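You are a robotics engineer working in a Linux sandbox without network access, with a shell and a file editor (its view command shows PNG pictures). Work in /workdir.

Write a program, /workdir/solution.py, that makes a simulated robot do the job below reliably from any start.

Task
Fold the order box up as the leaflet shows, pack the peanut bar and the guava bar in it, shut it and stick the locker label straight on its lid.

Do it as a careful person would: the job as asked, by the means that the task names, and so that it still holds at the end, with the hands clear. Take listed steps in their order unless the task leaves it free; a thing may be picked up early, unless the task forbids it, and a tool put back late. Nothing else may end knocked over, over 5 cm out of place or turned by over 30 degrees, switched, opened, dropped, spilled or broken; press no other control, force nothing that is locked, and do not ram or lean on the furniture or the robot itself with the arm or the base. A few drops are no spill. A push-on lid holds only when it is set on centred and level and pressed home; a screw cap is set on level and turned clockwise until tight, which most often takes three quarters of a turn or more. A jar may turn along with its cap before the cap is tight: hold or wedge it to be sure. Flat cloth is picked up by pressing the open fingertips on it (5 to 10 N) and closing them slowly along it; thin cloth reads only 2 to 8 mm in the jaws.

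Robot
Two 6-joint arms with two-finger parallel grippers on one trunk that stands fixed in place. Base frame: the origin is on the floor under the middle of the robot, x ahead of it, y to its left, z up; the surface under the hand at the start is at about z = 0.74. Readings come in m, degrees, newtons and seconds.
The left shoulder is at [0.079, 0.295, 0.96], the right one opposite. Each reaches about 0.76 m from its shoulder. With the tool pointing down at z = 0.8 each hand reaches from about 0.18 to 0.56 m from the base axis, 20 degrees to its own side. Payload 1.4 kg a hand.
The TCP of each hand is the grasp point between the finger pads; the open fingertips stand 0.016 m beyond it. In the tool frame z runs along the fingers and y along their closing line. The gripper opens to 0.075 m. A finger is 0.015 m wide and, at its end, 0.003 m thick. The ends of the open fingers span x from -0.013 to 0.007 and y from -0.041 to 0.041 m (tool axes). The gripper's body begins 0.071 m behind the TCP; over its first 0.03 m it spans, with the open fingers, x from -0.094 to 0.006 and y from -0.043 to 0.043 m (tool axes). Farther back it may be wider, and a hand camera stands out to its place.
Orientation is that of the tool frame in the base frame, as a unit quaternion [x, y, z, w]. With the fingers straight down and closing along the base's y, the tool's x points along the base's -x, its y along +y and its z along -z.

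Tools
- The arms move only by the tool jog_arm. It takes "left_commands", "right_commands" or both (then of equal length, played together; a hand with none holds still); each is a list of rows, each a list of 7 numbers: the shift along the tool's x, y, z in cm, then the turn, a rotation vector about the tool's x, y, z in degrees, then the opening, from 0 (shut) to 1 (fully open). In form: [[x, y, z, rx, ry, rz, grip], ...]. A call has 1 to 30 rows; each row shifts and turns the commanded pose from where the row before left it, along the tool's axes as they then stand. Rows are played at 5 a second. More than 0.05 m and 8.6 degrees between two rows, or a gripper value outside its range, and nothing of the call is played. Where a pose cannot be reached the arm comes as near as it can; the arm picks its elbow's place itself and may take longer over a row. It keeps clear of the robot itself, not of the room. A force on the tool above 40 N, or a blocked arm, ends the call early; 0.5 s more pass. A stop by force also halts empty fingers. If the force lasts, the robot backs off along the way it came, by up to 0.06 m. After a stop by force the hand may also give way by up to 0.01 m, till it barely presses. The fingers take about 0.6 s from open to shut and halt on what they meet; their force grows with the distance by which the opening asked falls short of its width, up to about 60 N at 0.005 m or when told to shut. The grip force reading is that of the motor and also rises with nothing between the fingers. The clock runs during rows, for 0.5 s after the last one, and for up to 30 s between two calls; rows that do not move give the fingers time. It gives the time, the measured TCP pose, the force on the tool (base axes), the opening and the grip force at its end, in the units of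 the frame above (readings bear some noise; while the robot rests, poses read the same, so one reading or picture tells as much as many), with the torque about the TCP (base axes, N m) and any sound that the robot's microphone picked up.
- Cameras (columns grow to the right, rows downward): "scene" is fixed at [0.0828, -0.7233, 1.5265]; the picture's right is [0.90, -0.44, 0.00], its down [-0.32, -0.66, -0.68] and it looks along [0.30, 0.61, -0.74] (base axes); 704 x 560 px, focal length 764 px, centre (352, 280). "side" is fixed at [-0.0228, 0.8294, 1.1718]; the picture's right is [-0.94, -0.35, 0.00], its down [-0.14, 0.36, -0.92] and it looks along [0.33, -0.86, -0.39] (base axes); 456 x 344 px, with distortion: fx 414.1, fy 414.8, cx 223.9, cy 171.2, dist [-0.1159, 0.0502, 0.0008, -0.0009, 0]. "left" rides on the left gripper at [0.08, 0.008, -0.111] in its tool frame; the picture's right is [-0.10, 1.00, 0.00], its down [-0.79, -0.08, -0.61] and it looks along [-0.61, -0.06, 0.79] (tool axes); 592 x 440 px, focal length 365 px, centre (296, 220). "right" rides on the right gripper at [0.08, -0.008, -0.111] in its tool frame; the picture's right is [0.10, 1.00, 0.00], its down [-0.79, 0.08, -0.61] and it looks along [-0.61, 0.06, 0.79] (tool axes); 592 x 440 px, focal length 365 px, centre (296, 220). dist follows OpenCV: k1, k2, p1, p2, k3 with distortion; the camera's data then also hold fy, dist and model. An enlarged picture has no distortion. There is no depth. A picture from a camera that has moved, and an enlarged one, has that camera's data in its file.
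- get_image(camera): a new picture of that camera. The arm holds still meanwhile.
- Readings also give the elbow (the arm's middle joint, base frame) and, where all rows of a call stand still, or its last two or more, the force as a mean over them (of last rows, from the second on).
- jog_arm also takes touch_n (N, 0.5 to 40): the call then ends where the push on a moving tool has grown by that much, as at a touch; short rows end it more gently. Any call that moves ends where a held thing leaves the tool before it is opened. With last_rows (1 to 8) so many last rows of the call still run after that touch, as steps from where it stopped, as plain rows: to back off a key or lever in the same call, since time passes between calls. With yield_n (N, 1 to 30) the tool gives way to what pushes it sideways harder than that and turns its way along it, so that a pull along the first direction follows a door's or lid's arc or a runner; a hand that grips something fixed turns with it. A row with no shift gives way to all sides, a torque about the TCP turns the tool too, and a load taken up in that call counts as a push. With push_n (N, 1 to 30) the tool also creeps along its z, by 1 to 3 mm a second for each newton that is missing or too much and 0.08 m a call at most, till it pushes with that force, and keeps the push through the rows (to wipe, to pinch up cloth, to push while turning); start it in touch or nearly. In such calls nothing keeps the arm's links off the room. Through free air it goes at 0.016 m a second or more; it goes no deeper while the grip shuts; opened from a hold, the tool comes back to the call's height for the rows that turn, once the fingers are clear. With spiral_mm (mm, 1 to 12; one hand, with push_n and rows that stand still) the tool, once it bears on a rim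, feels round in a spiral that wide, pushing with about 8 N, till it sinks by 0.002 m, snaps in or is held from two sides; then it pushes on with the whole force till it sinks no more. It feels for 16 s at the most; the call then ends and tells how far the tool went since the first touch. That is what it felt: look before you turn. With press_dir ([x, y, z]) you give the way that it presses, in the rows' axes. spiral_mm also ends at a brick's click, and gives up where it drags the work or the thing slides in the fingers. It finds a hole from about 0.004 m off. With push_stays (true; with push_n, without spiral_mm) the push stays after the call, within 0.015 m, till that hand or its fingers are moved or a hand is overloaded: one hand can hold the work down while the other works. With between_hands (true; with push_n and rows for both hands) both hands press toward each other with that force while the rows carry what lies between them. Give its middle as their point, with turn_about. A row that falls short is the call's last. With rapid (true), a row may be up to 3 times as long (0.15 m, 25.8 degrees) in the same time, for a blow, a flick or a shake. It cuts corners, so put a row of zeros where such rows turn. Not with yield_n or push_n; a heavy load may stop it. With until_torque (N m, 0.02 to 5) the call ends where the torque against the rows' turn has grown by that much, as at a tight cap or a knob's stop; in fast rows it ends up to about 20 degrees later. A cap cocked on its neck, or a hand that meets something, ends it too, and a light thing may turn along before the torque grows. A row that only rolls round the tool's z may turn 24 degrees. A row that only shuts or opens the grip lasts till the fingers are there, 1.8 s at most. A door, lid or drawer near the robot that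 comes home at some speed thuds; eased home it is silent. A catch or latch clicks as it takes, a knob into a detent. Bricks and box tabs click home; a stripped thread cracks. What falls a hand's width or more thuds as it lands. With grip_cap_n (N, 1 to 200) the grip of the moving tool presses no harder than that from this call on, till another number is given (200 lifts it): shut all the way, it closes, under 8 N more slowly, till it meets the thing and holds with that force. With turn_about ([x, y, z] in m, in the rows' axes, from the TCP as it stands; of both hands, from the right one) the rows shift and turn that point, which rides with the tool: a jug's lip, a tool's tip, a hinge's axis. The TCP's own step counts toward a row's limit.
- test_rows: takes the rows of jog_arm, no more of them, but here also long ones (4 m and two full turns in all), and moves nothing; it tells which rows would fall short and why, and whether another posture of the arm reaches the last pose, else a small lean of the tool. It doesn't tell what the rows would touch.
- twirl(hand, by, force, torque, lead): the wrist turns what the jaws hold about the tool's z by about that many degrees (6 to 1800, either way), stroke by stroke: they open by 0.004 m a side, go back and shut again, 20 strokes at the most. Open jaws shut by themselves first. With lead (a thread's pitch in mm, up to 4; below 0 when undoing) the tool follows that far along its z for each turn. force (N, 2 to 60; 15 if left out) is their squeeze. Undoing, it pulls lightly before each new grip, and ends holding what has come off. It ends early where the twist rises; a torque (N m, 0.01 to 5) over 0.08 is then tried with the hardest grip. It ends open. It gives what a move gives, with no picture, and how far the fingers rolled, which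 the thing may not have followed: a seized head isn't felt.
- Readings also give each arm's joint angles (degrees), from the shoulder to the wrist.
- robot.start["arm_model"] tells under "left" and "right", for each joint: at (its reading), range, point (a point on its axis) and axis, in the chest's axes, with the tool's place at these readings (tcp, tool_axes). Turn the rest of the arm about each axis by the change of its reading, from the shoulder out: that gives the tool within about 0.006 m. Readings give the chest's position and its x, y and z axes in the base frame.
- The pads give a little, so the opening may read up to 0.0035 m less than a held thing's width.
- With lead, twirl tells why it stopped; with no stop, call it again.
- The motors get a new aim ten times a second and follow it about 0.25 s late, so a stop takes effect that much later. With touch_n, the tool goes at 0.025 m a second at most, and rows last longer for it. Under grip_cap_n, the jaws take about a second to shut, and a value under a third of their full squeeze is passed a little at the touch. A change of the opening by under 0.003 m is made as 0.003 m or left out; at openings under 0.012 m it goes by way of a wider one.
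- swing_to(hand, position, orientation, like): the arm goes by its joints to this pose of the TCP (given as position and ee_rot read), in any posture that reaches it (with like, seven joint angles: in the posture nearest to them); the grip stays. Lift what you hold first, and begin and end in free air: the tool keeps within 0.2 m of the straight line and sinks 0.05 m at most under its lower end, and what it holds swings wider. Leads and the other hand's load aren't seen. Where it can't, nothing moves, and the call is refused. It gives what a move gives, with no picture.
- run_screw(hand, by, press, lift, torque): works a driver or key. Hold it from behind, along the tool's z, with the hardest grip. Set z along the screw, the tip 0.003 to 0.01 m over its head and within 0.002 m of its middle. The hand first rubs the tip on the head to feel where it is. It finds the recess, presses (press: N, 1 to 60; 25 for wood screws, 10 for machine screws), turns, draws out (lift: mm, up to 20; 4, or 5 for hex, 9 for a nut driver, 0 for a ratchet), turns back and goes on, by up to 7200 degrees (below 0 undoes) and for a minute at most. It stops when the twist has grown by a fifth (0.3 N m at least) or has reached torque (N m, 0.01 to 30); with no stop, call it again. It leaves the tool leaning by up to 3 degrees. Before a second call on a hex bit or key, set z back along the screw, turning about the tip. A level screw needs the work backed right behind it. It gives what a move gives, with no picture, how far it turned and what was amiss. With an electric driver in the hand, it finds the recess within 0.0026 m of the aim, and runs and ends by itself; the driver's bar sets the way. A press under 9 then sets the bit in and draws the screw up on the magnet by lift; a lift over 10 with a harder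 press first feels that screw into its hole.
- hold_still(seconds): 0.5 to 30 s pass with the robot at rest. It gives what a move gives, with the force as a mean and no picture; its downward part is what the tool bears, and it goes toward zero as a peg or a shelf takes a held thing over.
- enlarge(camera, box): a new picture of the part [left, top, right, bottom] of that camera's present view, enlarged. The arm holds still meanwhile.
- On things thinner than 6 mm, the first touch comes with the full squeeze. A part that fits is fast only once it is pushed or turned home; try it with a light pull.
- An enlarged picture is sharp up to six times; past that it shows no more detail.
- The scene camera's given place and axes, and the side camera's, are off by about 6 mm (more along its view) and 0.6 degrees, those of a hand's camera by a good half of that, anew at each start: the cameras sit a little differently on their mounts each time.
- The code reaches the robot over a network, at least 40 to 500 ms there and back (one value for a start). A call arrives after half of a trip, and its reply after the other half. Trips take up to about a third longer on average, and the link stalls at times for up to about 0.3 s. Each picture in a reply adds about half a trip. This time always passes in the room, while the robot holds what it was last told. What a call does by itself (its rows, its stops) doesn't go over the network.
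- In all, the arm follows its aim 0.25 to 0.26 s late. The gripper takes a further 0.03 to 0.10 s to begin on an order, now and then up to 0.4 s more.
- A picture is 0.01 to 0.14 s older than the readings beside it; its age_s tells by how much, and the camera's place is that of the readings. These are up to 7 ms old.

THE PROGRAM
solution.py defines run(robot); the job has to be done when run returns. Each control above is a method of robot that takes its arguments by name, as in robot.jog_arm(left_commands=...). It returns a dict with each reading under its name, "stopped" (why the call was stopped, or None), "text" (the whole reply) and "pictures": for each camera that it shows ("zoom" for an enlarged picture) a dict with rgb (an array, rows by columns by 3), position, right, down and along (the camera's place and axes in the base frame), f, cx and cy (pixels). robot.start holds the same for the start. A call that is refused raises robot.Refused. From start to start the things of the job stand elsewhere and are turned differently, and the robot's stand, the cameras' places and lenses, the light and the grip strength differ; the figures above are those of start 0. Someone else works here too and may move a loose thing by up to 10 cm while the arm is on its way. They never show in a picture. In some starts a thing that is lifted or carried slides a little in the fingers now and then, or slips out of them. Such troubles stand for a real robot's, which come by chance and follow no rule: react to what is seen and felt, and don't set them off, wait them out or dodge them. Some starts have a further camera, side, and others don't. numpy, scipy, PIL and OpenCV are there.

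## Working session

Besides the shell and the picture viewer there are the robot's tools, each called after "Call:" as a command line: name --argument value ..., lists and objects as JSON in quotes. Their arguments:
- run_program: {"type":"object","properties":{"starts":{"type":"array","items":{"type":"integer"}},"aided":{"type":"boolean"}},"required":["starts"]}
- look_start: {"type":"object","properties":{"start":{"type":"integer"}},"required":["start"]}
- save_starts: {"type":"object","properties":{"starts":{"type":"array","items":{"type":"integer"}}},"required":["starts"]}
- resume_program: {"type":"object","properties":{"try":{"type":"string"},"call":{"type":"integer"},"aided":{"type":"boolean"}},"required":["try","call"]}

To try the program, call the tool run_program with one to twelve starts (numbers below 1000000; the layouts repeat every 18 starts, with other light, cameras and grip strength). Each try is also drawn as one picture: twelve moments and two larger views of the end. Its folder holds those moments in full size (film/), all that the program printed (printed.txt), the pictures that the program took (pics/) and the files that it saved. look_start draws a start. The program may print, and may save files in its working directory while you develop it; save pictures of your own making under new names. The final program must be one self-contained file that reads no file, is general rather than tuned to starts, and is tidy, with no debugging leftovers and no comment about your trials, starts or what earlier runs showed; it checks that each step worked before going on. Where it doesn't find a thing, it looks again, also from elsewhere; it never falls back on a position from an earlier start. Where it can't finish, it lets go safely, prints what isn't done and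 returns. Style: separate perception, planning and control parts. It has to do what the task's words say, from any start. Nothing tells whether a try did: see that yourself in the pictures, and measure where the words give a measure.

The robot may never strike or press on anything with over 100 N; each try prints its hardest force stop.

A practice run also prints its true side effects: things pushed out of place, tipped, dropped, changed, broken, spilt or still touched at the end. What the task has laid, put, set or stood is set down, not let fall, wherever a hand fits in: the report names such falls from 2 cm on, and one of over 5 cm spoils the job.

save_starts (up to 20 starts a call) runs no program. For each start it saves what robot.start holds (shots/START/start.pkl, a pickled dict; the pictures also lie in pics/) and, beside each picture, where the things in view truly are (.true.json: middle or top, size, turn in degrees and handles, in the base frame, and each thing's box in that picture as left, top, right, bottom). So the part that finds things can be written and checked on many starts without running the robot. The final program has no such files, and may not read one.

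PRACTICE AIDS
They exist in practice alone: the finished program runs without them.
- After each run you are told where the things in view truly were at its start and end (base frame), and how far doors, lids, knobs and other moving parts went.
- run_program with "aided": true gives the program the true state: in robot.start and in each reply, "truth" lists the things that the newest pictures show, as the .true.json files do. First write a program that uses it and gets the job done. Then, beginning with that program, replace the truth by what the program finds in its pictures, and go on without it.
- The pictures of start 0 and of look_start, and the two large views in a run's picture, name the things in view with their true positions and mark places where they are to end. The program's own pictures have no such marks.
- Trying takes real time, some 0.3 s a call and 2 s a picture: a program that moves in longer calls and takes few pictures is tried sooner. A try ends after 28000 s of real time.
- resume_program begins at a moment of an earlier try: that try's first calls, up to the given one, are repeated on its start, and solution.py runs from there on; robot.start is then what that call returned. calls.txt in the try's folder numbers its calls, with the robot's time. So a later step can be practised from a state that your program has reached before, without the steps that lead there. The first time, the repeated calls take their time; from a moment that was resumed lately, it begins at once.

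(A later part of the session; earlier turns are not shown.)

```bash
cd /workdir && wc -l src/*.py dev/*.py
```

```text
   208 src/a_geom.py
    88 src/b_model.py
    58 src/c0_world.py
   234 src/c2_vision.py
   147 src/c3_things.py
    72 src/c4_armmodel.py
   264 src/d_plan.py
    16 src/f0_poses.py
   349 src/f1_moves.py
   216 src/f2_moves.py
   111 src/f3_places.py
   178 src/g0_body.py
   130 src/g1_hands.py
   181 src/g2_eyes.py
   367 src/h_job.py
    30 dev/a_util.py
   217 dev/b_harness.py
    31 dev/c_replay.py
  2897 total
```

```bash
cd /workdir && cat src/f1_moves.py
```

```text
class Hinge:
    """A crease as it stands in the room. Angle 0 is in line with the parent panel."""

    def __init__(self, world, name, **moved):
        panel = PANELS[name]
        frame = world.frames(**moved).get(panel.parent, world.box)
        self.name, self.pivot = name, apply(frame, panel.pivot)
        self.axis, self.outward, self.up = (frame[:3, :3] @ d for d in (panel.axis, panel.outward, Z))
        self.moment = world.crease_strength * np.ptp(panel.outline @ panel.axis)

    def ray(self, angle):
        return cos(angle) * self.outward + sin(angle) * self.up

    def point(self, along, radius, angle, above=0.0):
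        return self.pivot + (along * self.axis + radius * self.ray(angle) + above * self.ray(angle + 90)) * MM

    def resistance(self, angle, radius):
        """The force with which the crease is bent on, at this angle and radius."""
        return self.moment / (radius * MM) * self.ray(angle + 90)


def astride(hinge, angle, flip, slant=0.0):
    """A hand that points down a panel at this angle with a finger on either face, leaning by
    the slant along the crease. Flip tells which finger is on the upper face."""
    y, z = flip * hinge.ray(angle + 90), -cos(slant) * hinge.ray(angle) - sin(slant) * hinge.axis
    return np.column_stack([np.cross(y, z), y, z])


def drawn_back(tip, by):
    return tip @ pose(p=(0.0, 0.0, -by))


@dataclass
class OuterFinger:
    """An open hand over a panel's free edge that works it with the pad of its outer finger.
    The tilt is the hand's lean away from the crease; lengths are in mm."""
    hinge: Hinge
    width: float
    along: float
    flip: int
    slant: float = 0.0

    def step(self, point, tilt, opening, **more):
        R = astride(self.hinge, 90 - tilt, self.flip, self.slant)
        return Step(shifted(standing(R, point), self.flip * R[:, 1] * opening * MM / 2), opening * MM, **more)

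    def bite(self, angle, press=7.0):
        """The fingertip comes down beside the flat panel, bears against its cut edge and
        carries that up until the crease has given; it then lets the panel down again."""
        hinge = self.hinge

        def at(beyond, lifted=0.0, above=-2.0, **more):
            return self.step(hinge.point(self.along, self.width + beyond, lifted, above), 7, 55, **more)

        def carrying(lifted, effort, force=press):
            push = effort * hinge.resistance(lifted, self.width) - force * hinge.ray(lifted)
            return at(-1, lifted, push=push, angles={hinge.name: lifted}, pace=0.007)

        return [at(8, above=30), at(8, above=8, exact=True), at(7, push=-2.5 * Z, pace=0.003),
                at(0, push=-1.5 * Z - 9 * hinge.outward), at(-1, push=-1.5 * Z - 9 * hinge.outward),
                at(-1, push=-1.5 * Z - press * hinge.outward),
                *(carrying(a, min(1.2, a / 12)) for a in span(3, angle, 11)),
                carrying(angle / 2, 0.3, press / 2), carrying(angle / 3, 0, 0), at(10, angle / 3, check=True)]

    def under(self, angle, tilt, overlap, opening, effort=1.0, press=0.0, clear=0.0, **more):
        """The finger behind the panel at this angle, reaching past its edge by the overlap."""
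        hinge, radius = self.hinge, self.width
        if angle < 90 - tilt:
            point = hinge.point(self.along, radius, angle, -1.5) - overlap * MM * hinge.ray(90 - tilt)
        else:
            radius -= overlap
            point = hinge.point(self.along, radius, angle, -1.5)
        push = effort * hinge.resistance(angle, radius) - press * hinge.ray(angle)
        return self.step(point + clear * MM * hinge.outward, tilt, opening, push=push, angles={hinge.name: angle}, **more)


def press_holds(world, spots, force=18.0):
    """Ways to press the box down at any of the spots (box frame, mm). A spot that also has a
    direction is pressed with open fingers that stand apart that way."""
    moves, tipped = [], world.angles["bottom"]
    for spot in spots:
        level = {"bottom": 0.0, "back": world.angles["back"] + tipped} if tipped > 4 and spot[0] < 56 else {}
        if len(spot) == 3:
            opening, hands = 0.0, [hand(*way) for way in product(range(-150, 180, 30), leans(0, 20, 35, 48))]
        else:
            opening, hands = 0.06, [world.box[:3, :3] @ rot(Z, spot[3] + turn) @ hand(0, (lean, 0))
                                    for turn, lean in product((90, -90), range(-40, 41, 10))]
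        for R in hands:
            tip = standing(R, apply(world.box, np.array(spot[:3]) * MM), opening)
            steps = [Step(shifted(tip, 0.04 * Z), opening), Step(shifted(tip, 0.004 * Z), opening),
                     Step(tip, opening, pace=0.003), Step(tip, opening, -force * Z, level)]
            moves += [Move(side, steps, 1.3 * (1 - R[2, 2] ** 2), spot) for side in SIDES]
    return moves


def pinch_hold(world, side, R, spot, force, panels, cost, note):
    """A hold on an upright wall, which is pinched at this spot (box frame, mm) and pushed down."""
    tip = pose(world.box[:3, :3] @ R, apply(world.box, np.array(spot) * MM))
    steps = [Step(shifted(tip, 0.052 * Z), 0.036), Step(tip, 0.036, exact=True), Step(tip, squeeze=force), Step(tip, push=-12 * Z)]
    return Move(side, steps, cost, note, panels)


def front_holds(world, side):
    return [pinch_hold(world, side, hand(-SIGN[side] * 90, (0, SIGN[side] * out)), (-56.5, SIGN[side] * 38, 33), 25.0,
                       ["front"], abs(out - 38) / 16, out) for out in (38, 30, 46)]


def side_holds(world, side):
    return [pinch_hold(world, side, hand(0, (-back, 0)), (along, SIGN[side] * 89.8, 30), 16.0,
                       side_panels(side), abs(back - 25) / 25, (along, back)) for along, back in product((-20, -5, 10), (15, 25, 35, 45))]


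def carried(world, name, grip, states, pace=0.008):
    """The steps of a hand that pinches a panel while the creases go through these states."""
    held = inv(world.frames(**grip.angles)[name]) @ grip.tip
    return [Step(world.frames(**state)[name] @ held, 0.0, angles=state, pace=pace) for state in states]


def first_folds(world, goal):
    """Ways to break both wall creases while the back wall is held down: the bottom is tipped up
    by the front wall's edge, then the front wall is pinched and bent as the bottom goes down.
    Without the hold, the hand then takes the box to the goal."""
    hinge, moves = Hinge(world, "bottom"), []
    for side, along, flip in product(SIDES, (-70, -50, -30, 30, 50, 70), (1, -1)):
        finger = OuterFinger(hinge, 171.8, along, flip)
        if -0.015 < hinge.point(along, finger.width, 0)[0] - world.table_edge < 0.022:
            continue
        steps = finger.bite(34)
        steps += [finger.under(7, 10, 18, 55, 0, clear=10), finger.under(7, 10, 18, 55, 0, 3),
                  finger.under(20, 14, 18, 55, 0.5, 3), finger.under(35, 22, 20, 50, 1, 2),
                  finger.under(55, 35, 26, 30), finger.under(55, 35, 26, 3), finger.under(55, 35, 26, 0)]
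        states = [{"bottom": tipped, "front": bent}
                  for tipped, bent in ((55, 0), (68, 0), (55, 15), (35, 45), (15, 75), (15, 85), (25, 65), (35, 50))]
        folds = carried(world, "front", steps[-2], states)
        folds[1].dwell = folds[5].dwell = 5.0
        folds[-1].check = True
        held = inv(world.frames(**states[-1])["front"]) @ folds[-1].tip
        tipped, level = {"bottom": 15.0, "front": 50.0, "back": 15.0}, {"bottom": 0.0, "front": 62.0, "back": 30.0}
        steps += folds
        for share, state in ((0.1, tipped), (0.5, {**level, "bottom": 4.0}), (1.0, level)):
            box = blend(world.box, goal, share)
            steps.append(Step(panel_frames(state, box)["front"] @ held, angles=state, box=box))
        steps += [replace(steps[-1], opening=0.04), Step(drawn_back(steps[-1].tip, 0.04), 0.04, angles={**level, "front": 47.0}, box=goal)]
        moves.append(Move(side, steps, (along / 80) ** 2, (along, flip)))
    return moves


def finger_hull(opening=0.0):
    """Points along the edges of the two fingers, from the tip pose."""
    depth = np.arange(0, 66, 4.0)
    thick = np.interp(depth, [0, 25, 65], [3, 7, 24]) + opening / MM / 2
    return MM * np.vstack([np.column_stack([x + 0 * depth, s * thick, -depth])
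                           for x in (6, -6 - 0.73 * depth) for s in (1, -1)])


FINGER_END = finger_hull()[finger_hull()[:, 2] == 0]


def against(frame, name, tip, away, face=-1):
    """The tip pose, backed away just so far that shut fingers stay off the panel's lower (-1) or
    upper face; and the point of the blank at which they then touch it."""
    corners = cv2.convexHull(PANELS[name].outline[:, :2].astype(np.float32))[:, 0]
    edges = np.roll(corners, -1, axis=0) - corners
    inward = np.column_stack([-edges[:, 1], edges[:, 0]])
    shifts = np.outer(np.arange(0, 0.05, 0.001), away)
    hull = apply(inv(frame) @ tip, finger_hull()) + (shifts @ frame[:3, :3])[:, None]
    covered = (hull[..., :2] @ inward.T >= (corners * inward).sum(axis=1)).all(axis=-1)
    sunk = np.where(covered, CARD / 2 - face * hull[..., 2], -1.0)
    free = np.argmin(np.r_[sunk.max(axis=1)[:-1] > 0, False])
    last = max(free - 1, 0)
    return shifted(tip, shifts[free]), hull[last, sunk[last] > sunk[last].max() - 0.002].mean(axis=0)


def pushing(world, hinge, R, along, radius, angle, effort=1.0, clear=0.0, face=-1, **more):
    """The step at which shut fingers bear on a panel at this angle, at about this radius."""
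    away = face * hinge.ray(max(angle, 90) + 90)
    tip = standing(R, hinge.point(along, radius * min(1.0, 0.3 + angle / 100), angle))
    tip = against(world.frames(**{hinge.name: angle})[hinge.name], hinge.name, tip, away, face)[0]
    return Step(shifted(tip, clear * MM * away), 0.0, -face * effort * hinge.resistance(angle, radius), {hinge.name: angle}, **more)


SETTING = 9.0  # seconds in which a crease that is held bent loses what it will of its spring
KEPT = 0.6  # the share of its angle that it keeps after that


def span(start, end, stride):
    return np.linspace(start, end, int(abs(end - start) / stride) + 2)


def there_and_back(start, goal, stride=20, end=None):
    """The angles through which a crease is bent and let back, the share of its strength with
    which it resists at each, and whether that is the goal."""
    out, home = span(start, goal, stride), span(goal, end or KEPT * goal - 8, 1.5 * stride)[1:]
    efforts = np.r_[np.minimum(1, (out - start) / max(12, 0.6 * start)), (home - home[-1]) / (goal - home[-1]) * 0.7]
    return list(zip(np.r_[out, home], efforts, np.r_[out, home] == goal))


UPRIGHT = 88.5  # the side walls roll in only if the front and back walls are within a few degrees of this
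EARS_LANDED = 135.0  # a wall's angle from which on its flat ears bear on the side panels


def front_wall_folds(world, goal):
    hinge, moves, course = Hinge(world, "front"), [], there_and_back(world.angles["front"], goal, end=82)
    for heading, lean, along in product(range(-180, 180, 30), product((-12, -25), (-25, 0, 25)), (-40, 40)):
        R = world.box[:3, :3] @ hand(heading, lean)
        first, last = (pushing(world, hinge, R, along, 45, course[i][0], 0, 12) for i in (0, -1))
        last.angles = {"front": UPRIGHT}
        steps = [Step(shifted(first.tip, 0.045 * Z)), first]
        steps += [pushing(world, hinge, R, along, 45, angle, effort, check=is_goal) for angle, effort, is_goal in course]
        steps += [last, replace(last, tip=shifted(last.tip, 0.04 * Z))]
        moves += [Move(side, steps, 0.0, (heading, lean, along)) for side in SIDES]
    return moves


def back_wall_folds(world, goal):
    """Ways to swing the back wall over by the lid, which is still stiff on it: shut fingers come from
    the side and get behind the tuck flap. Once the ears have landed, they slide down onto the wall itself."""
    hinge, moves, course = Hinge(world, "back"), [], there_and_back(world.angles["back"], goal, end=82)
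    states = [{"back": angle, "lid": world.angles["lid"] + 7 * effort} for angle, effort, _ in course]
    frames = [world.frames(**state)["tuck"] for state in states]
    for side, heading, ahead in product(SIDES, range(-150, 180, 30), (0, 15, 30, 42)):
        steps, cost = [], 0.0
        for (angle, effort, is_goal), state, frame in zip(course, states, frames):
            lean = (-ahead * (1 - angle / 180), SIGN[side] * np.interp(angle, [30, 90, 140], [60, 50, 40]))
            tip = pose(world.box[:3, :3] @ hand(heading, lean), apply(frame, [0.245, SIGN[side] * 0.042, 0]))
            step = Step(against(frame, "tuck", tip, -frame[:3, 2])[0], 0.0, effort * hinge.resistance(angle, 188), state, 0.015)
            down = [step] + [replace(step, tip=standing(tip[:3, :3], hinge.point(-SIGN[side] * 30, radius, angle - 2, -6)),
                                     push=hinge.resistance(angle, radius)) for radius in (150, 100, 48) if angle >= EARS_LANDED]
            steps += down[:-1] + [replace(down[-1], check=is_goal)] + down[-2::-1]
            cost = max(cost, (gap(tip, step.tip)[0] / 0.03) ** 2)
        first, last = (shifted(steps[i].tip, -0.015 * frames[i][:3, 2]) for i in (0, -1))
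        aside = 0.055 * SIGN[side] * world.box[:3, 1]
        steps = ([Step(shifted(first, aside + 0.02 * Z)), Step(shifted(first, 0.8 * aside)), Step(first)] + steps
                 + [Step(tip, angles={"back": UPRIGHT}, pace=0.015) for tip in (last, shifted(last, aside))])
        moves.append(Move(side, steps, cost, (heading, ahead)))
    return moves


def wall_press(world, name, step, force, lead=0.0):
    """From a step at which the fingers bear on a wall, that at which they press it on from where it now is."""
    hinge, angle = Hinge(world, name), world.angles[name] + lead
    point = apply(turn_about(hinge.pivot, hinge.axis, angle - step.angles[name]), step.tip[:3, 3])
    ears = {"%s %s ear" % (side, name): min(0.0, 2.2 * (EARS_LANDED + 2 - angle)) for side in SIDES}
    return Step(pose(step.tip[:3, :3], point), 0.0, force * hinge.ray(angle + 112), {name: angle, **ears})


# An ear's angle, and the left hand's heading and lean as it sweeps it there, clear of lid and wing
EAR_SWEEPS = {"front": [(0, 60, -12, 0), (25, 45, -18, 0), (50, 30, -20, 8), (75, 15, -20, 16), (100, 15, -20, 24), (150, 15, -12, 24)],
              "back": [(10, 10, -12, 48), (40, 10, -18, 48), (100, 30, -30, 48), (125, 40, -36, 48), (150, 50, -42, 42)]}


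def looked_up(table, key):
    keys, *columns = zip(*table)
    return [np.interp(key, keys, column) for column in columns]


def ear_folds(world, name, goal):
    """Ways to sweep an ear round its upright crease with shut fingers; at the back they pass under the wing."""
    side, wall, _ = name.split()
    rear, mirror = (1.0 if wall == "back" else -1.0), SIGN[side]
    course, moves = there_and_back(world.angles[name], goal, 22), []
    states = [{name: angle, wall: np.interp(angle, [0, 25, 100, 150], [world.angles[wall], 91, 89, 80])} for angle, _, _ in course]
    frames = [world.frames(**state)[name] for state in states]
    for turn, upright in product((0, -15, 15), (0, 8)):
        steps = []
        for (angle, effort, is_goal), state, frame in zip(course, states, frames):
            heading, ahead, out = looked_up(EAR_SWEEPS[wall], angle)
            R = world.box[:3, :3] @ hand(mirror * (heading + turn), (ahead + upright, mirror * out))
            point = apply(frame, [rear * 0.066, mirror * 0.09, 0]) + 0.038 * unit(mirror * frame[:3, 1] * [1, 1, 0])
            point[2] = TABLE + 0.012
            tip = against(frame, name, standing(R, point), -unit(frame[:3, 2] * [1, 1, 0]))[0]
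            steps.append(Step(tip, 0.0, 1.3 * effort * frame[:3, 2], state, dwell=is_goal * SETTING))
        first, last = (shifted(steps[i].tip, -0.012 * frames[i][:3, 2] * [1, 1, 0]) for i in (0, -1))
        clear = 0.035 * (Z + mirror * world.box[:3, 1])
        steps = [Step(shifted(first, clear)), Step(first, exact=True)] + steps
        rest = {**{ear: world.angles[ear] for ear in side_panels(side)[3:]}, wall: 80.0, name: KEPT * goal}
        steps += [Step(tip, angles=rest) for tip in (last, shifted(last, clear))]
        moves.append(Move(side, steps, abs(turn) / 30 + upright / 16, (turn, upright)))
    return moves


def side_lifts(world, side):
    hinge = Hinge(world, side + " outer")
    moves = []
    for flip, slant in product((1, -1), (-15, 0, 15)):
        finger = OuterFinger(hinge, 121.8, 0.0, flip, slant)
        steps = finger.bite(11, 5.0)
        steps += [finger.step(hinge.point(0, 121.8 + beyond, 0, above), 25, 55, push=push, pace=0.004)
                  for beyond, above, push in ((10, 6, 0 * Z), (8, -2, -2 * Z), (-10, -2, -Z - 5 * hinge.outward), (-14, 5, -1 * hinge.outward))]
        steps += [finger.under(a, 30, 22, 55, e) for a, e in ((25, 1), (45, 1), (65, 1), (45, 0.5), (25, 0))]
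        steps += [finger.under(25, 30, 22, 55, 0, clear=30)]
        moves.append(Move(side, steps + [replace(steps[-1], tip=shifted(steps[-1].tip, 0.03 * Z))], (slant / 10) ** 2, (flip, slant)))
    return moves


def side_rolls(world, side):
    """Ways to stand an outer wall up with shut fingers and to roll its inner wall over with one of
    them, while the other comes down behind the outer wall; at last they pinch the two together."""
    outer, top, inner = (side + part for part in (" outer", " top", " inner"))
    hinge, moves = Hinge(world, outer), []
    for flip, ahead, along, first_tilt in product((1, -1), (0, 12, 24), (-10, 0), (45, 34)):
        def facing(tilt):
            return astride(hinge, 90 - tilt, flip, -SIGN[side] * ahead)

        def rising(angle, clear=0.0):
            away = -hinge.ray(angle + 90)
            tip = pose(facing(np.interp(angle, [15, 90], [first_tilt, 20])), hinge.point(SIGN[side] * along, 104, angle))
            tip = against(world.frames(**{outer: angle})[inner], inner, tip, unit(away + hinge.outward))[0]
            return Step(shifted(tip, clear * hinge.outward), 0.0, hinge.resistance(angle, 110) * (not clear), {outer: angle}, 0.012)

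        def rolling(over, down, radius, backing, inward=0.0, **more):
            state = {outer: 90.0, top: over, inner: down}
            frame, R = world.frames(**state)[inner], facing(np.interp(over + down, [0, 100, 160], [20, 18, 0]))
            pad = apply(frame, [along * MM, SIGN[side] * (158.1 + radius) * MM, -CARD / 2])
            pad = pad + 0.003 * max(cos(over + down), 0) * hinge.outward
            opening = max(0.0, backing * MM - (pad - hinge.pivot) @ hinge.outward) / abs(R[:, 1] @ hinge.outward)
            push = hinge.moment / (radius * MM) * frame[:3, 2]
            if inward:
                push = push * Z - inward * hinge.outward
            return Step(shifted(standing(R, pad), -flip * R[:, 1] * opening / 2), opening, push, state, 0.005, **more)

        def closing(height, opening, press):
            point = hinge.point(SIGN[side] * along, 2 - opening / 2, 0, height)
            return Step(standing(facing(0), point), opening * MM, -press * Z - 1.5 * hinge.outward,
                        {outer: 90.0, top: 82.0, inner: 108.0 - opening}, 0.005)

        start = max(world.angles[outer], 14)
        first = rising(start, 0.025)
        steps = [Step(shifted(first.tip, 0.03 * Z)), first] + [rising(angle) for angle in span(start, 92, 20)]
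        steps += [rolling(20, 10, 36, -10), rolling(50, 10, 30, 10), rolling(85, 15, 26, 20), rolling(90, 30, 25, 2, 3, dwell=8.0)]
        steps += [closing(25, 38, 4), closing(1.5, 38, 4), closing(1.5, 28, 1), closing(1.5, 18, 0), closing(3, 10, 0)]
        low = closing(1.5, 10, 0).tip
        high = shifted(low, 0.009 * Z)
        steps += [Step(high, 0.014), Step(high, squeeze=6.0), Step(high, push=-5 * Z), Step(low, push=-12 * Z, pace=0.002), Step(low),
                  Step(low, 0.03, squeeze=FULL_GRIP), Step(shifted(low, 0.07 * Z), 0.03)]
        moves.append(Move(side, steps, (ahead / 40) ** 2 + (45 - first_tilt) / 15, (flip, ahead, along, first_tilt)))
    return moves


def top_presses(world, side):
    """Ways to press on a side wall's top, so that its tabs go all the way into their slots."""
    moves = []
    for back in (10, 18):
        R = world.box[:3, :3] @ hand(-90 * SIGN[side], (-back, 0))
        tip = standing(R, apply(world.box, [-0.012, SIGN[side] * 0.087, 0.0596]))
        above, home = Step(shifted(tip, 0.025 * Z)), dict.fromkeys(side_panels(side), 90.0)
        steps = [above, Step(shifted(tip, 0.006 * Z), exact=True), Step(tip, pace=0.003), Step(tip, 0.0, -16 * Z, home, dwell=1.0)]
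        moves.append(Move(side, steps + [Step(tip), above], back / 20, back))
    return moves
```

```bash
cd /workdir && cat src/h_job.py
```

```text
# ==============================================================================================
# THE JOB
# ==============================================================================================

ON_BACK_WALL = partial(press_holds, spots=[(100, v, 1.5) for v in (-75, -40, 40, 75)])
ON_BOTTOM = partial(press_holds, spots=[(25, v, 1.5, 90) for v in (-100, -50, 50, 100)])
ON_SIDE_PANELS = partial(press_holds, spots=[(10, -190, 1.5, 0), (10, 190, 1.5, 0)])
ON_SIDES = partial(press_holds, spots=[(10, -190, 1.5, 0), (10, 190, 1.5, 0), *((0, v, 1.5, 90) for v in (-100, -60, 60, 100))])

FRONT = ["front", "left front ear", "right front ear"]
BITTEN = FRONT + ["bottom"]
WALLS = {"front": (front_wall_folds, FRONT), "back": (back_wall_folds, ["tuck", "lid", "back"])}
EARS = ["left back ear", "left front ear", "right back ear", "right front ear"]
LABEL_BALLS = chain_of_balls((-25, 0, 15, 18), (25, 0, 15, 18), 3)
SHUT = {"lid": 91.0, "tuck": 90.0}
TRIES = 4


def expect(condition, otherwise):
    if not condition:
        raise Failure(otherwise)


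class Job:
    def __init__(self, robot):
        self.world = World()
        self.hands = Hands(Body(robot), self.world)
        self.eyes, self.planner = Eyes(self.hands), self.hands.planner
        self.surveyed = self.label_taken = self.labelled = False

    def stages(self):
        """What is to be done, how it is done, and how to tell that it is."""
        def bent(name, least):
            return lambda: self.world.angles[name] >= least

        return [("finding the things", self.find_things, lambda: self.surveyed),
                ("breaking the creases", self.break_creases, bent("front", 18)),
                ("front wall", partial(self.raise_wall, "front"), bent("front", 85)),
                ("back wall", partial(self.raise_wall, "back"), bent("back", 85)),
                *((ear, partial(self.fold_ear, ear), bent(ear, least)) for least in (70, 84) for ear in EARS),
                *((side + " side wall", partial(self.roll_side, side), partial(self.is_latched, side)) for side in SIDES),
                *(("packing the " + bar, partial(self.pack, bar), partial(self.is_packed, bar)) for bar in BARS),
                ("tuck flap", self.fold_tuck, bent("tuck", 48)),
                *((side + " wing", partial(self.fold_wing, side), bent(side + " wing", 88)) for side in SIDES),
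                ("shutting the lid", self.shut_lid, bent("lid", 79)),
                ("laying the label", self.lay_label, self.is_label_laid),
                ("pressing the label on", self.press_label, lambda: self.labelled)]

    def is_latched(self, side):
        return side + " inner" in self.world.fast

    def is_packed(self, name):
        return name not in self.world.bars

    def is_label_laid(self):
        return self.label_taken and self.eyes.label_on(lid_middle(self.world)) is not None

    def attempt(self, what, act, is_done):
        """Works at a stage until it is done; after a try that fails, the hands are freed and the box is seen afresh."""
        for tries_left in reversed(range(TRIES)):
            try:
                if tries_left < TRIES - 1:
                    self.free_hands()
                    if self.surveyed:
                        self.eyes.look(reach=15)
                if not is_done():
                    act()
                return expect(is_done(), "it didn't hold")
            except Failure:
                if not tries_left:
                    raise

    def free_hands(self):
        hands = self.hands
        for side in sorted(SIDES, key=lambda side: bool(hands.holding) and hands.holding.side == side):
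            hands.withdraw(side)
        hands.park(*SIDES)

    def prepare(self, ways, touched, holds=None):
        """Chooses among the ways to make a move on the box and those to hold it meanwhile, takes the hold
        and brings the other hand to its start. Gives the move for the box as it is seen from there."""
        world, hands = self.world, self.hands

        def approached(move):
            hands.approach(move)
            self.eyes.look([*self.eyes.fixed, move.side])
            return apart(world.box, planned) < 0.01 and replace(move, steps=moved(move.steps, world.box @ inv(planned)))

        for _ in range(TRIES):
            planned = world.box
            if holds:
                move, hold = self.planner.best_with_hold(ways(world), touched, hands.with_present(holds(world)))
            else:
                move, hold = self.planner.best(ways(world), touched), None
            if not hands.has_hold(hold):
                hands.let_go()
                hold = hold and approached(hold)
                if hold:
                    hands.take_hold(hold)
                if (holds and not hold) or "bottom" in world.worked:
                    continue
            move = approached(move)
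            if move:
                return move
            hands.let_go()
        raise Failure("the box doesn't stay where it is")

    def make(self, ways, touched, holds=None):
        move = self.prepare(ways, touched, holds)
        self.hands.lead(move.side, move.steps)
        self.eyes.look()

    def keep_in_place(self, yaw=0.0):
        """Takes the box back to its work place if it has got away from there and a hand can get at it."""
        goal = slid(work_place(self.world), (0, 0, yaw))
        (distance, angle), ways = gap(self.world.box, goal), partial(box_returns, goal=goal)
        if (distance > 0.02 or angle > 6) and self.planner.least_cost(ways(self.world), FRONT) < 4:
            move = self.prepare(ways, FRONT)
            self.hands.lead(move.side, move.steps)
            self.eyes.look(reach=15)

    def find_things(self):
        self.hands.park(*SIDES)
        self.eyes.find_blank()
        self.eyes.survey()
        self.eyes.measure_arms()
        self.eyes.survey()
        self.surveyed = True

    def first_place_cost(self, box):
        world = copy(self.world)
        world.box, world.bars = box, {}
        try:
            move, _ = Planner(world, self.hands.arms).best_with_hold(first_folds(world, work_place(world)), BITTEN, ON_BACK_WALL(world))
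        except Failure:
            return np.inf
        return move.cost + first_place_costs(world, [box])[0]

    def place_blank(self):
        """Moves the bars out of the way and slides the flat blank to where its first fold can be made."""
        world = self.world
        least, goal = min(((self.first_place_cost(box), box) for box in first_places(world)), key=lambda entry: entry[0])
        for strokes in range(14):
            course = blank_course(world, goal)
            is_placed = self.first_place_cost(world.box) < least + 1.5 + 0.3 * strokes
            points = needed_room(world, [world.box] if is_placed else course)
            name = min(BARS, key=lambda bar: bar_room(world.bars[bar], points))
            if bar_room(world.bars[name], points) < 0.008:
                self.shift_bar(name, points)
            elif is_placed:
                return
            else:
                self.slide_blank(course[:4])
            self.eyes.look(reach=20)
        raise Failure("the flat box doesn't slide into place")

    def slide_blank(self, course):
        world, hands = self.world, self.hands
        left = self.planner.best(slides(world, course, "left"), ())
        right = self.planner.best_beside(slides(world, course, "right"), (), left)
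        for move in (left, right):
            hands.travel(move.side, move.steps[0].tip, 0.0)
        if self.eyes.look(list(self.eyes.fixed)) < 0.008:
            hands.body.follow(left=left.steps, right=right.steps)
            world.box = course[-1]

    def break_creases(self):
        world, hands = self.world, self.hands
        self.place_blank()
        goal = work_place(world)
        move = self.prepare(partial(first_folds, goal=goal), BITTEN, ON_BACK_WALL)
        bite, fold, carry = sections(move)
        hands.lead(move.side, bite)
        self.eyes.look()
        expect(world.angles["bottom"] > 2, "the finger slipped off the front edge")
        hands.lead(move.side, fold)
        hands.let_go()
        hands.park(OTHER[move.side])
        self.eyes.look()
        expect(world.angles["bottom"] > 20, "the front wall isn't in the fingers")
        hands.lead(move.side, carry)
        self.eyes.look(reach=15)

    def raise_wall(self, name):
        """Bends a wall so far over that it springs back to upright."""
        world, hands, (ways, touched) = self.world, self.hands, WALLS[name]
        self.keep_in_place()
        move = self.prepare(partial(ways, goal=EARS_LANDED), touched, ON_BOTTOM if name == "front" else ON_SIDE_PANELS)
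        (bending, release), planned, force = sections(move), world.box, 8.0

        def press(force, lead=0.0):
            return wall_press(world, name, moved(bending, world.box @ inv(planned))[-1], force, lead)

        hands.lead(move.side, bending)
        while force < 27:
            hands.lead(move.side, [press(force, 3.0)])
            self.eyes.look()
            lack = UPRIGHT / KEPT - world.angles[name]
            if lack < 1.8:
                break
            force += np.clip(lack / 2.2, 1.0, 2.8)
        hands.lead(move.side, [replace(press(force / 2), dwell=SETTING)] + moved(release, world.box @ inv(planned)))
        self.eyes.look()

    def fold_ear(self, name):
        self.keep_in_place()
        self.make(partial(ear_folds, name=name, goal=150), [name], ON_SIDES)

    def straighten_walls(self, holds):
        for name, (ways, touched) in WALLS.items():
            for goal in (92, 96):
                if self.world.angles[name] < UPRIGHT - 2.5:
                    self.make(partial(ways, goal=goal), touched, holds)

    def roll_side(self, side):
        world, body, other, panels = self.world, self.hands.body, OTHER[side], side_panels(side)
        self.keep_in_place()
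        if self.is_latched(other):
            holds = partial(side_holds, side=other)
        else:
            holds = partial(press_holds, spots=[(u, SIGN[other] * 93, 1.5, 90) for u in (0, 12, 25)])
        if "click" not in body.heard:
            if world.angles[panels[0]] < 8:
                self.make(partial(side_lifts, side=side), panels[:3], holds)
                expect(world.angles[panels[0]] >= 8, "the finger slipped off the side panel's edge")
            if not self.is_latched(other):
                self.straighten_walls(holds)
            self.make(partial(side_rolls, side=side), panels, holds)
            expect(world.angles[panels[0]] > 80, "the side wall sprang back")
        self.make(partial(top_presses, side=side), panels)
        expect("click" in body.heard, "the tabs didn't click into their slots")
        world.angles.update(dict.fromkeys(panels, 90.0))
        world.fast, body.heard = world.fast | set(panels), ""

    def reach_for(self, name, place, ways, touched):
        """Brings a hand to the start of the best way to take a thing. Gives that move for the
        thing as it is seen from there, and the thing's pose."""
        for _ in range(TRIES):
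            planned, move = place, self.planner.best(ways(place), touched)
            self.hands.approach(move)
            place = self.eyes.locate(name, planned, [move.side])
            if apart(place, planned, 0.04) < 0.012:
                taking, rest = sections(move)
                return replace(move, steps=moved(taking, place @ inv(planned)) + rest), place
        raise Failure("the %s doesn't stay where it is" % name)

    def carry_bar(self, name, ways, into_box=False):
        """Takes a bar to where the best of the ways leads, and tells the pose that it should then have."""
        world, hands = self.world, self.hands
        move, world.bars[name] = self.reach_for(name, world.bars[name], ways, [name])
        (taking, laying), side, arm = sections(move), move.side, hands.arms[move.side]
        hands.lead(side, taking)
        expect(0.04 < arm.opening < 0.058, "the %s isn't in the fingers" % name)
        world.carried, planned, held = name, world.box, inv(taking[-2].tip) @ world.bars[name]
        load = np.column_stack([apply(held, BAR_BALLS[:, :3]), BAR_BALLS[:, 3]])
        try:
            hands.travel(side, laying[0].tip, load=load)
            if into_box:
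                self.eyes.look()
                laying = moved(laying, world.box @ inv(planned))
        except Failure:
            hands.travel(side, taking[-1].tip, load=load)
            hands.lead(side, [Step(taking[-2].tip, pace=0.004)])
            raise
        finally:
            world.carried = None
        expect(arm.opening > 0.01, "the %s slipped out of the fingers" % name)
        hands.lead(side, laying)
        return next(step.tip for step in laying if step.squeeze) @ held

    def shift_bar(self, name, points):
        laid = self.carry_bar(name, partial(bar_shifts, goals=bar_rests(self.world, name, points)))
        self.hands.park(*SIDES)
        self.world.bars[name] = self.eyes.locate(name, laid)

    def pack(self, name):
        world, across = self.world, (-32, 32)[BARS.index(name)]
        self.keep_in_place()
        self.hands.park(*SIDES)
        world.bars.update({bar: self.eyes.locate(bar, place) for bar, place in world.bars.items()})
        for _ in range(2):
            if self.planner.least_cost(bar_packs(world, world.bars[name], across), [name]) > 5:
                self.shift_bar(name, around(world.corners(), 0.04) * [1, 1, 0] + TABLE * Z)
        self.carry_bar(name, partial(bar_packs, world, across=across), into_box=True)
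        expect(self.eyes.is_in_box(name), "the %s isn't seen in the box" % name)
        del world.bars[name]

    def fold_tuck(self):
        self.keep_in_place()
        self.make(partial(tuck_folds, goal=122), ["tuck"])

    def fold_wing(self, side):
        self.keep_in_place()
        self.make(partial(wing_folds, side=side, goal=161), [side + " wing"], partial(front_holds, side=OTHER[side]))

    def label_cost(self, yaw):
        """How hard it would be to get the label onto the shut box if that were turned so."""
        world = copy(self.world)
        world.box, world.angles = slid(work_place(world), (0, 0, yaw)), {**world.angles, **SHUT}
        return Planner(world, self.hands.arms).least_cost(label_takes(world, world.label), ["feeder", "lid"]) + (yaw / 40) ** 2

    def shut_lid(self):
        world, hands = self.world, self.hands
        self.keep_in_place(min((0, 15, 30, 45, -15, -30), key=self.label_cost))
        move = self.prepare(lid_shuts, ["tuck", "lid"])
        tucking, pressing = sections(move)
        hands.lead(move.side, tucking)
        planned = world.box
        self.eyes.look(reach=15)
        expect(world.angles["lid"] > 64 and world.angles["tuck"] > 92, "the tuck flap isn't inside the front wall")
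        hands.lead(move.side, moved(pressing, world.box @ inv(planned)))
        self.eyes.look(reach=12)

    def bring_label(self, side, held):
        """Takes the label over the lid and tells the pose of its strip in the hand, which is expected to be as given."""
        for _ in range(3):
            self.hands.travel(side, label_laying(self.world, side, held).steps[0].tip, load=LABEL_BALLS)
            self.hands.park(OTHER[side])
            tip = self.hands.arms[side].tip
            seen = self.eyes.held_strip(tip @ held)
            expect(seen is not None, "the label isn't in the fingers")
            held, turn = inv(tip) @ seen, gap(seen, tip @ held)[1]
            if turn < 7:
                break
        self.eyes.look()
        return held

    def lay_label(self):
        world, hands, eyes = self.world, self.hands, self.eyes
        world.angles, world.fast = {**world.angles, **SHUT}, set(NAMES)
        move, _ = self.reach_for("label", world.label, partial(label_takes, world), ["feeder", "lid"])
        side, self.label_taken = move.side, True
        hands.lead(side, sections(move)[0])
        laying = label_laying(world, side, self.bring_label(side, inv(label_grip(*move.note)) @ HANGING_STRIP))
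        hold = self.planner.best_beside(label_holds(world, OTHER[side]), ["lid"], laying, 0.08)
        down, out = sections(laying)
        hands.lead(side, down)
        hands.travel(hold.side, hold.steps[0].tip, 0.0)
        hands.take_hold(hold)
        hands.lead(side, out)
        hands.park(side)
        hands.let_go()
        hands.park(hold.side)
        eyes.look()

    def press_label(self):
        self.make(label_presses, ["lid"])
        self.hands.park(*SIDES)
        lid = lid_middle(self.world)
        label = self.eyes.label_on(lid)
        expect(label is not None and apart(label, lid) < 0.015, "the label isn't seen straight on the lid")
        self.labelled = True


def run(robot):
    job = Job(robot)
    stages = job.stages()
    try:
        while stages:
            job.attempt(*stages[0])
            stages.pop(0)
    except (Failure, robot.Refused) as failure:
        print("Stopped at '%s': %s. Not done: %s." % (stages[0][0], failure, ", ".join(stage[0] for stage in stages)))
        try:
            job.free_hands()
        except (Failure, robot.Refused) as failure:
            print("The hands aren't clear: %s." % failure)
```

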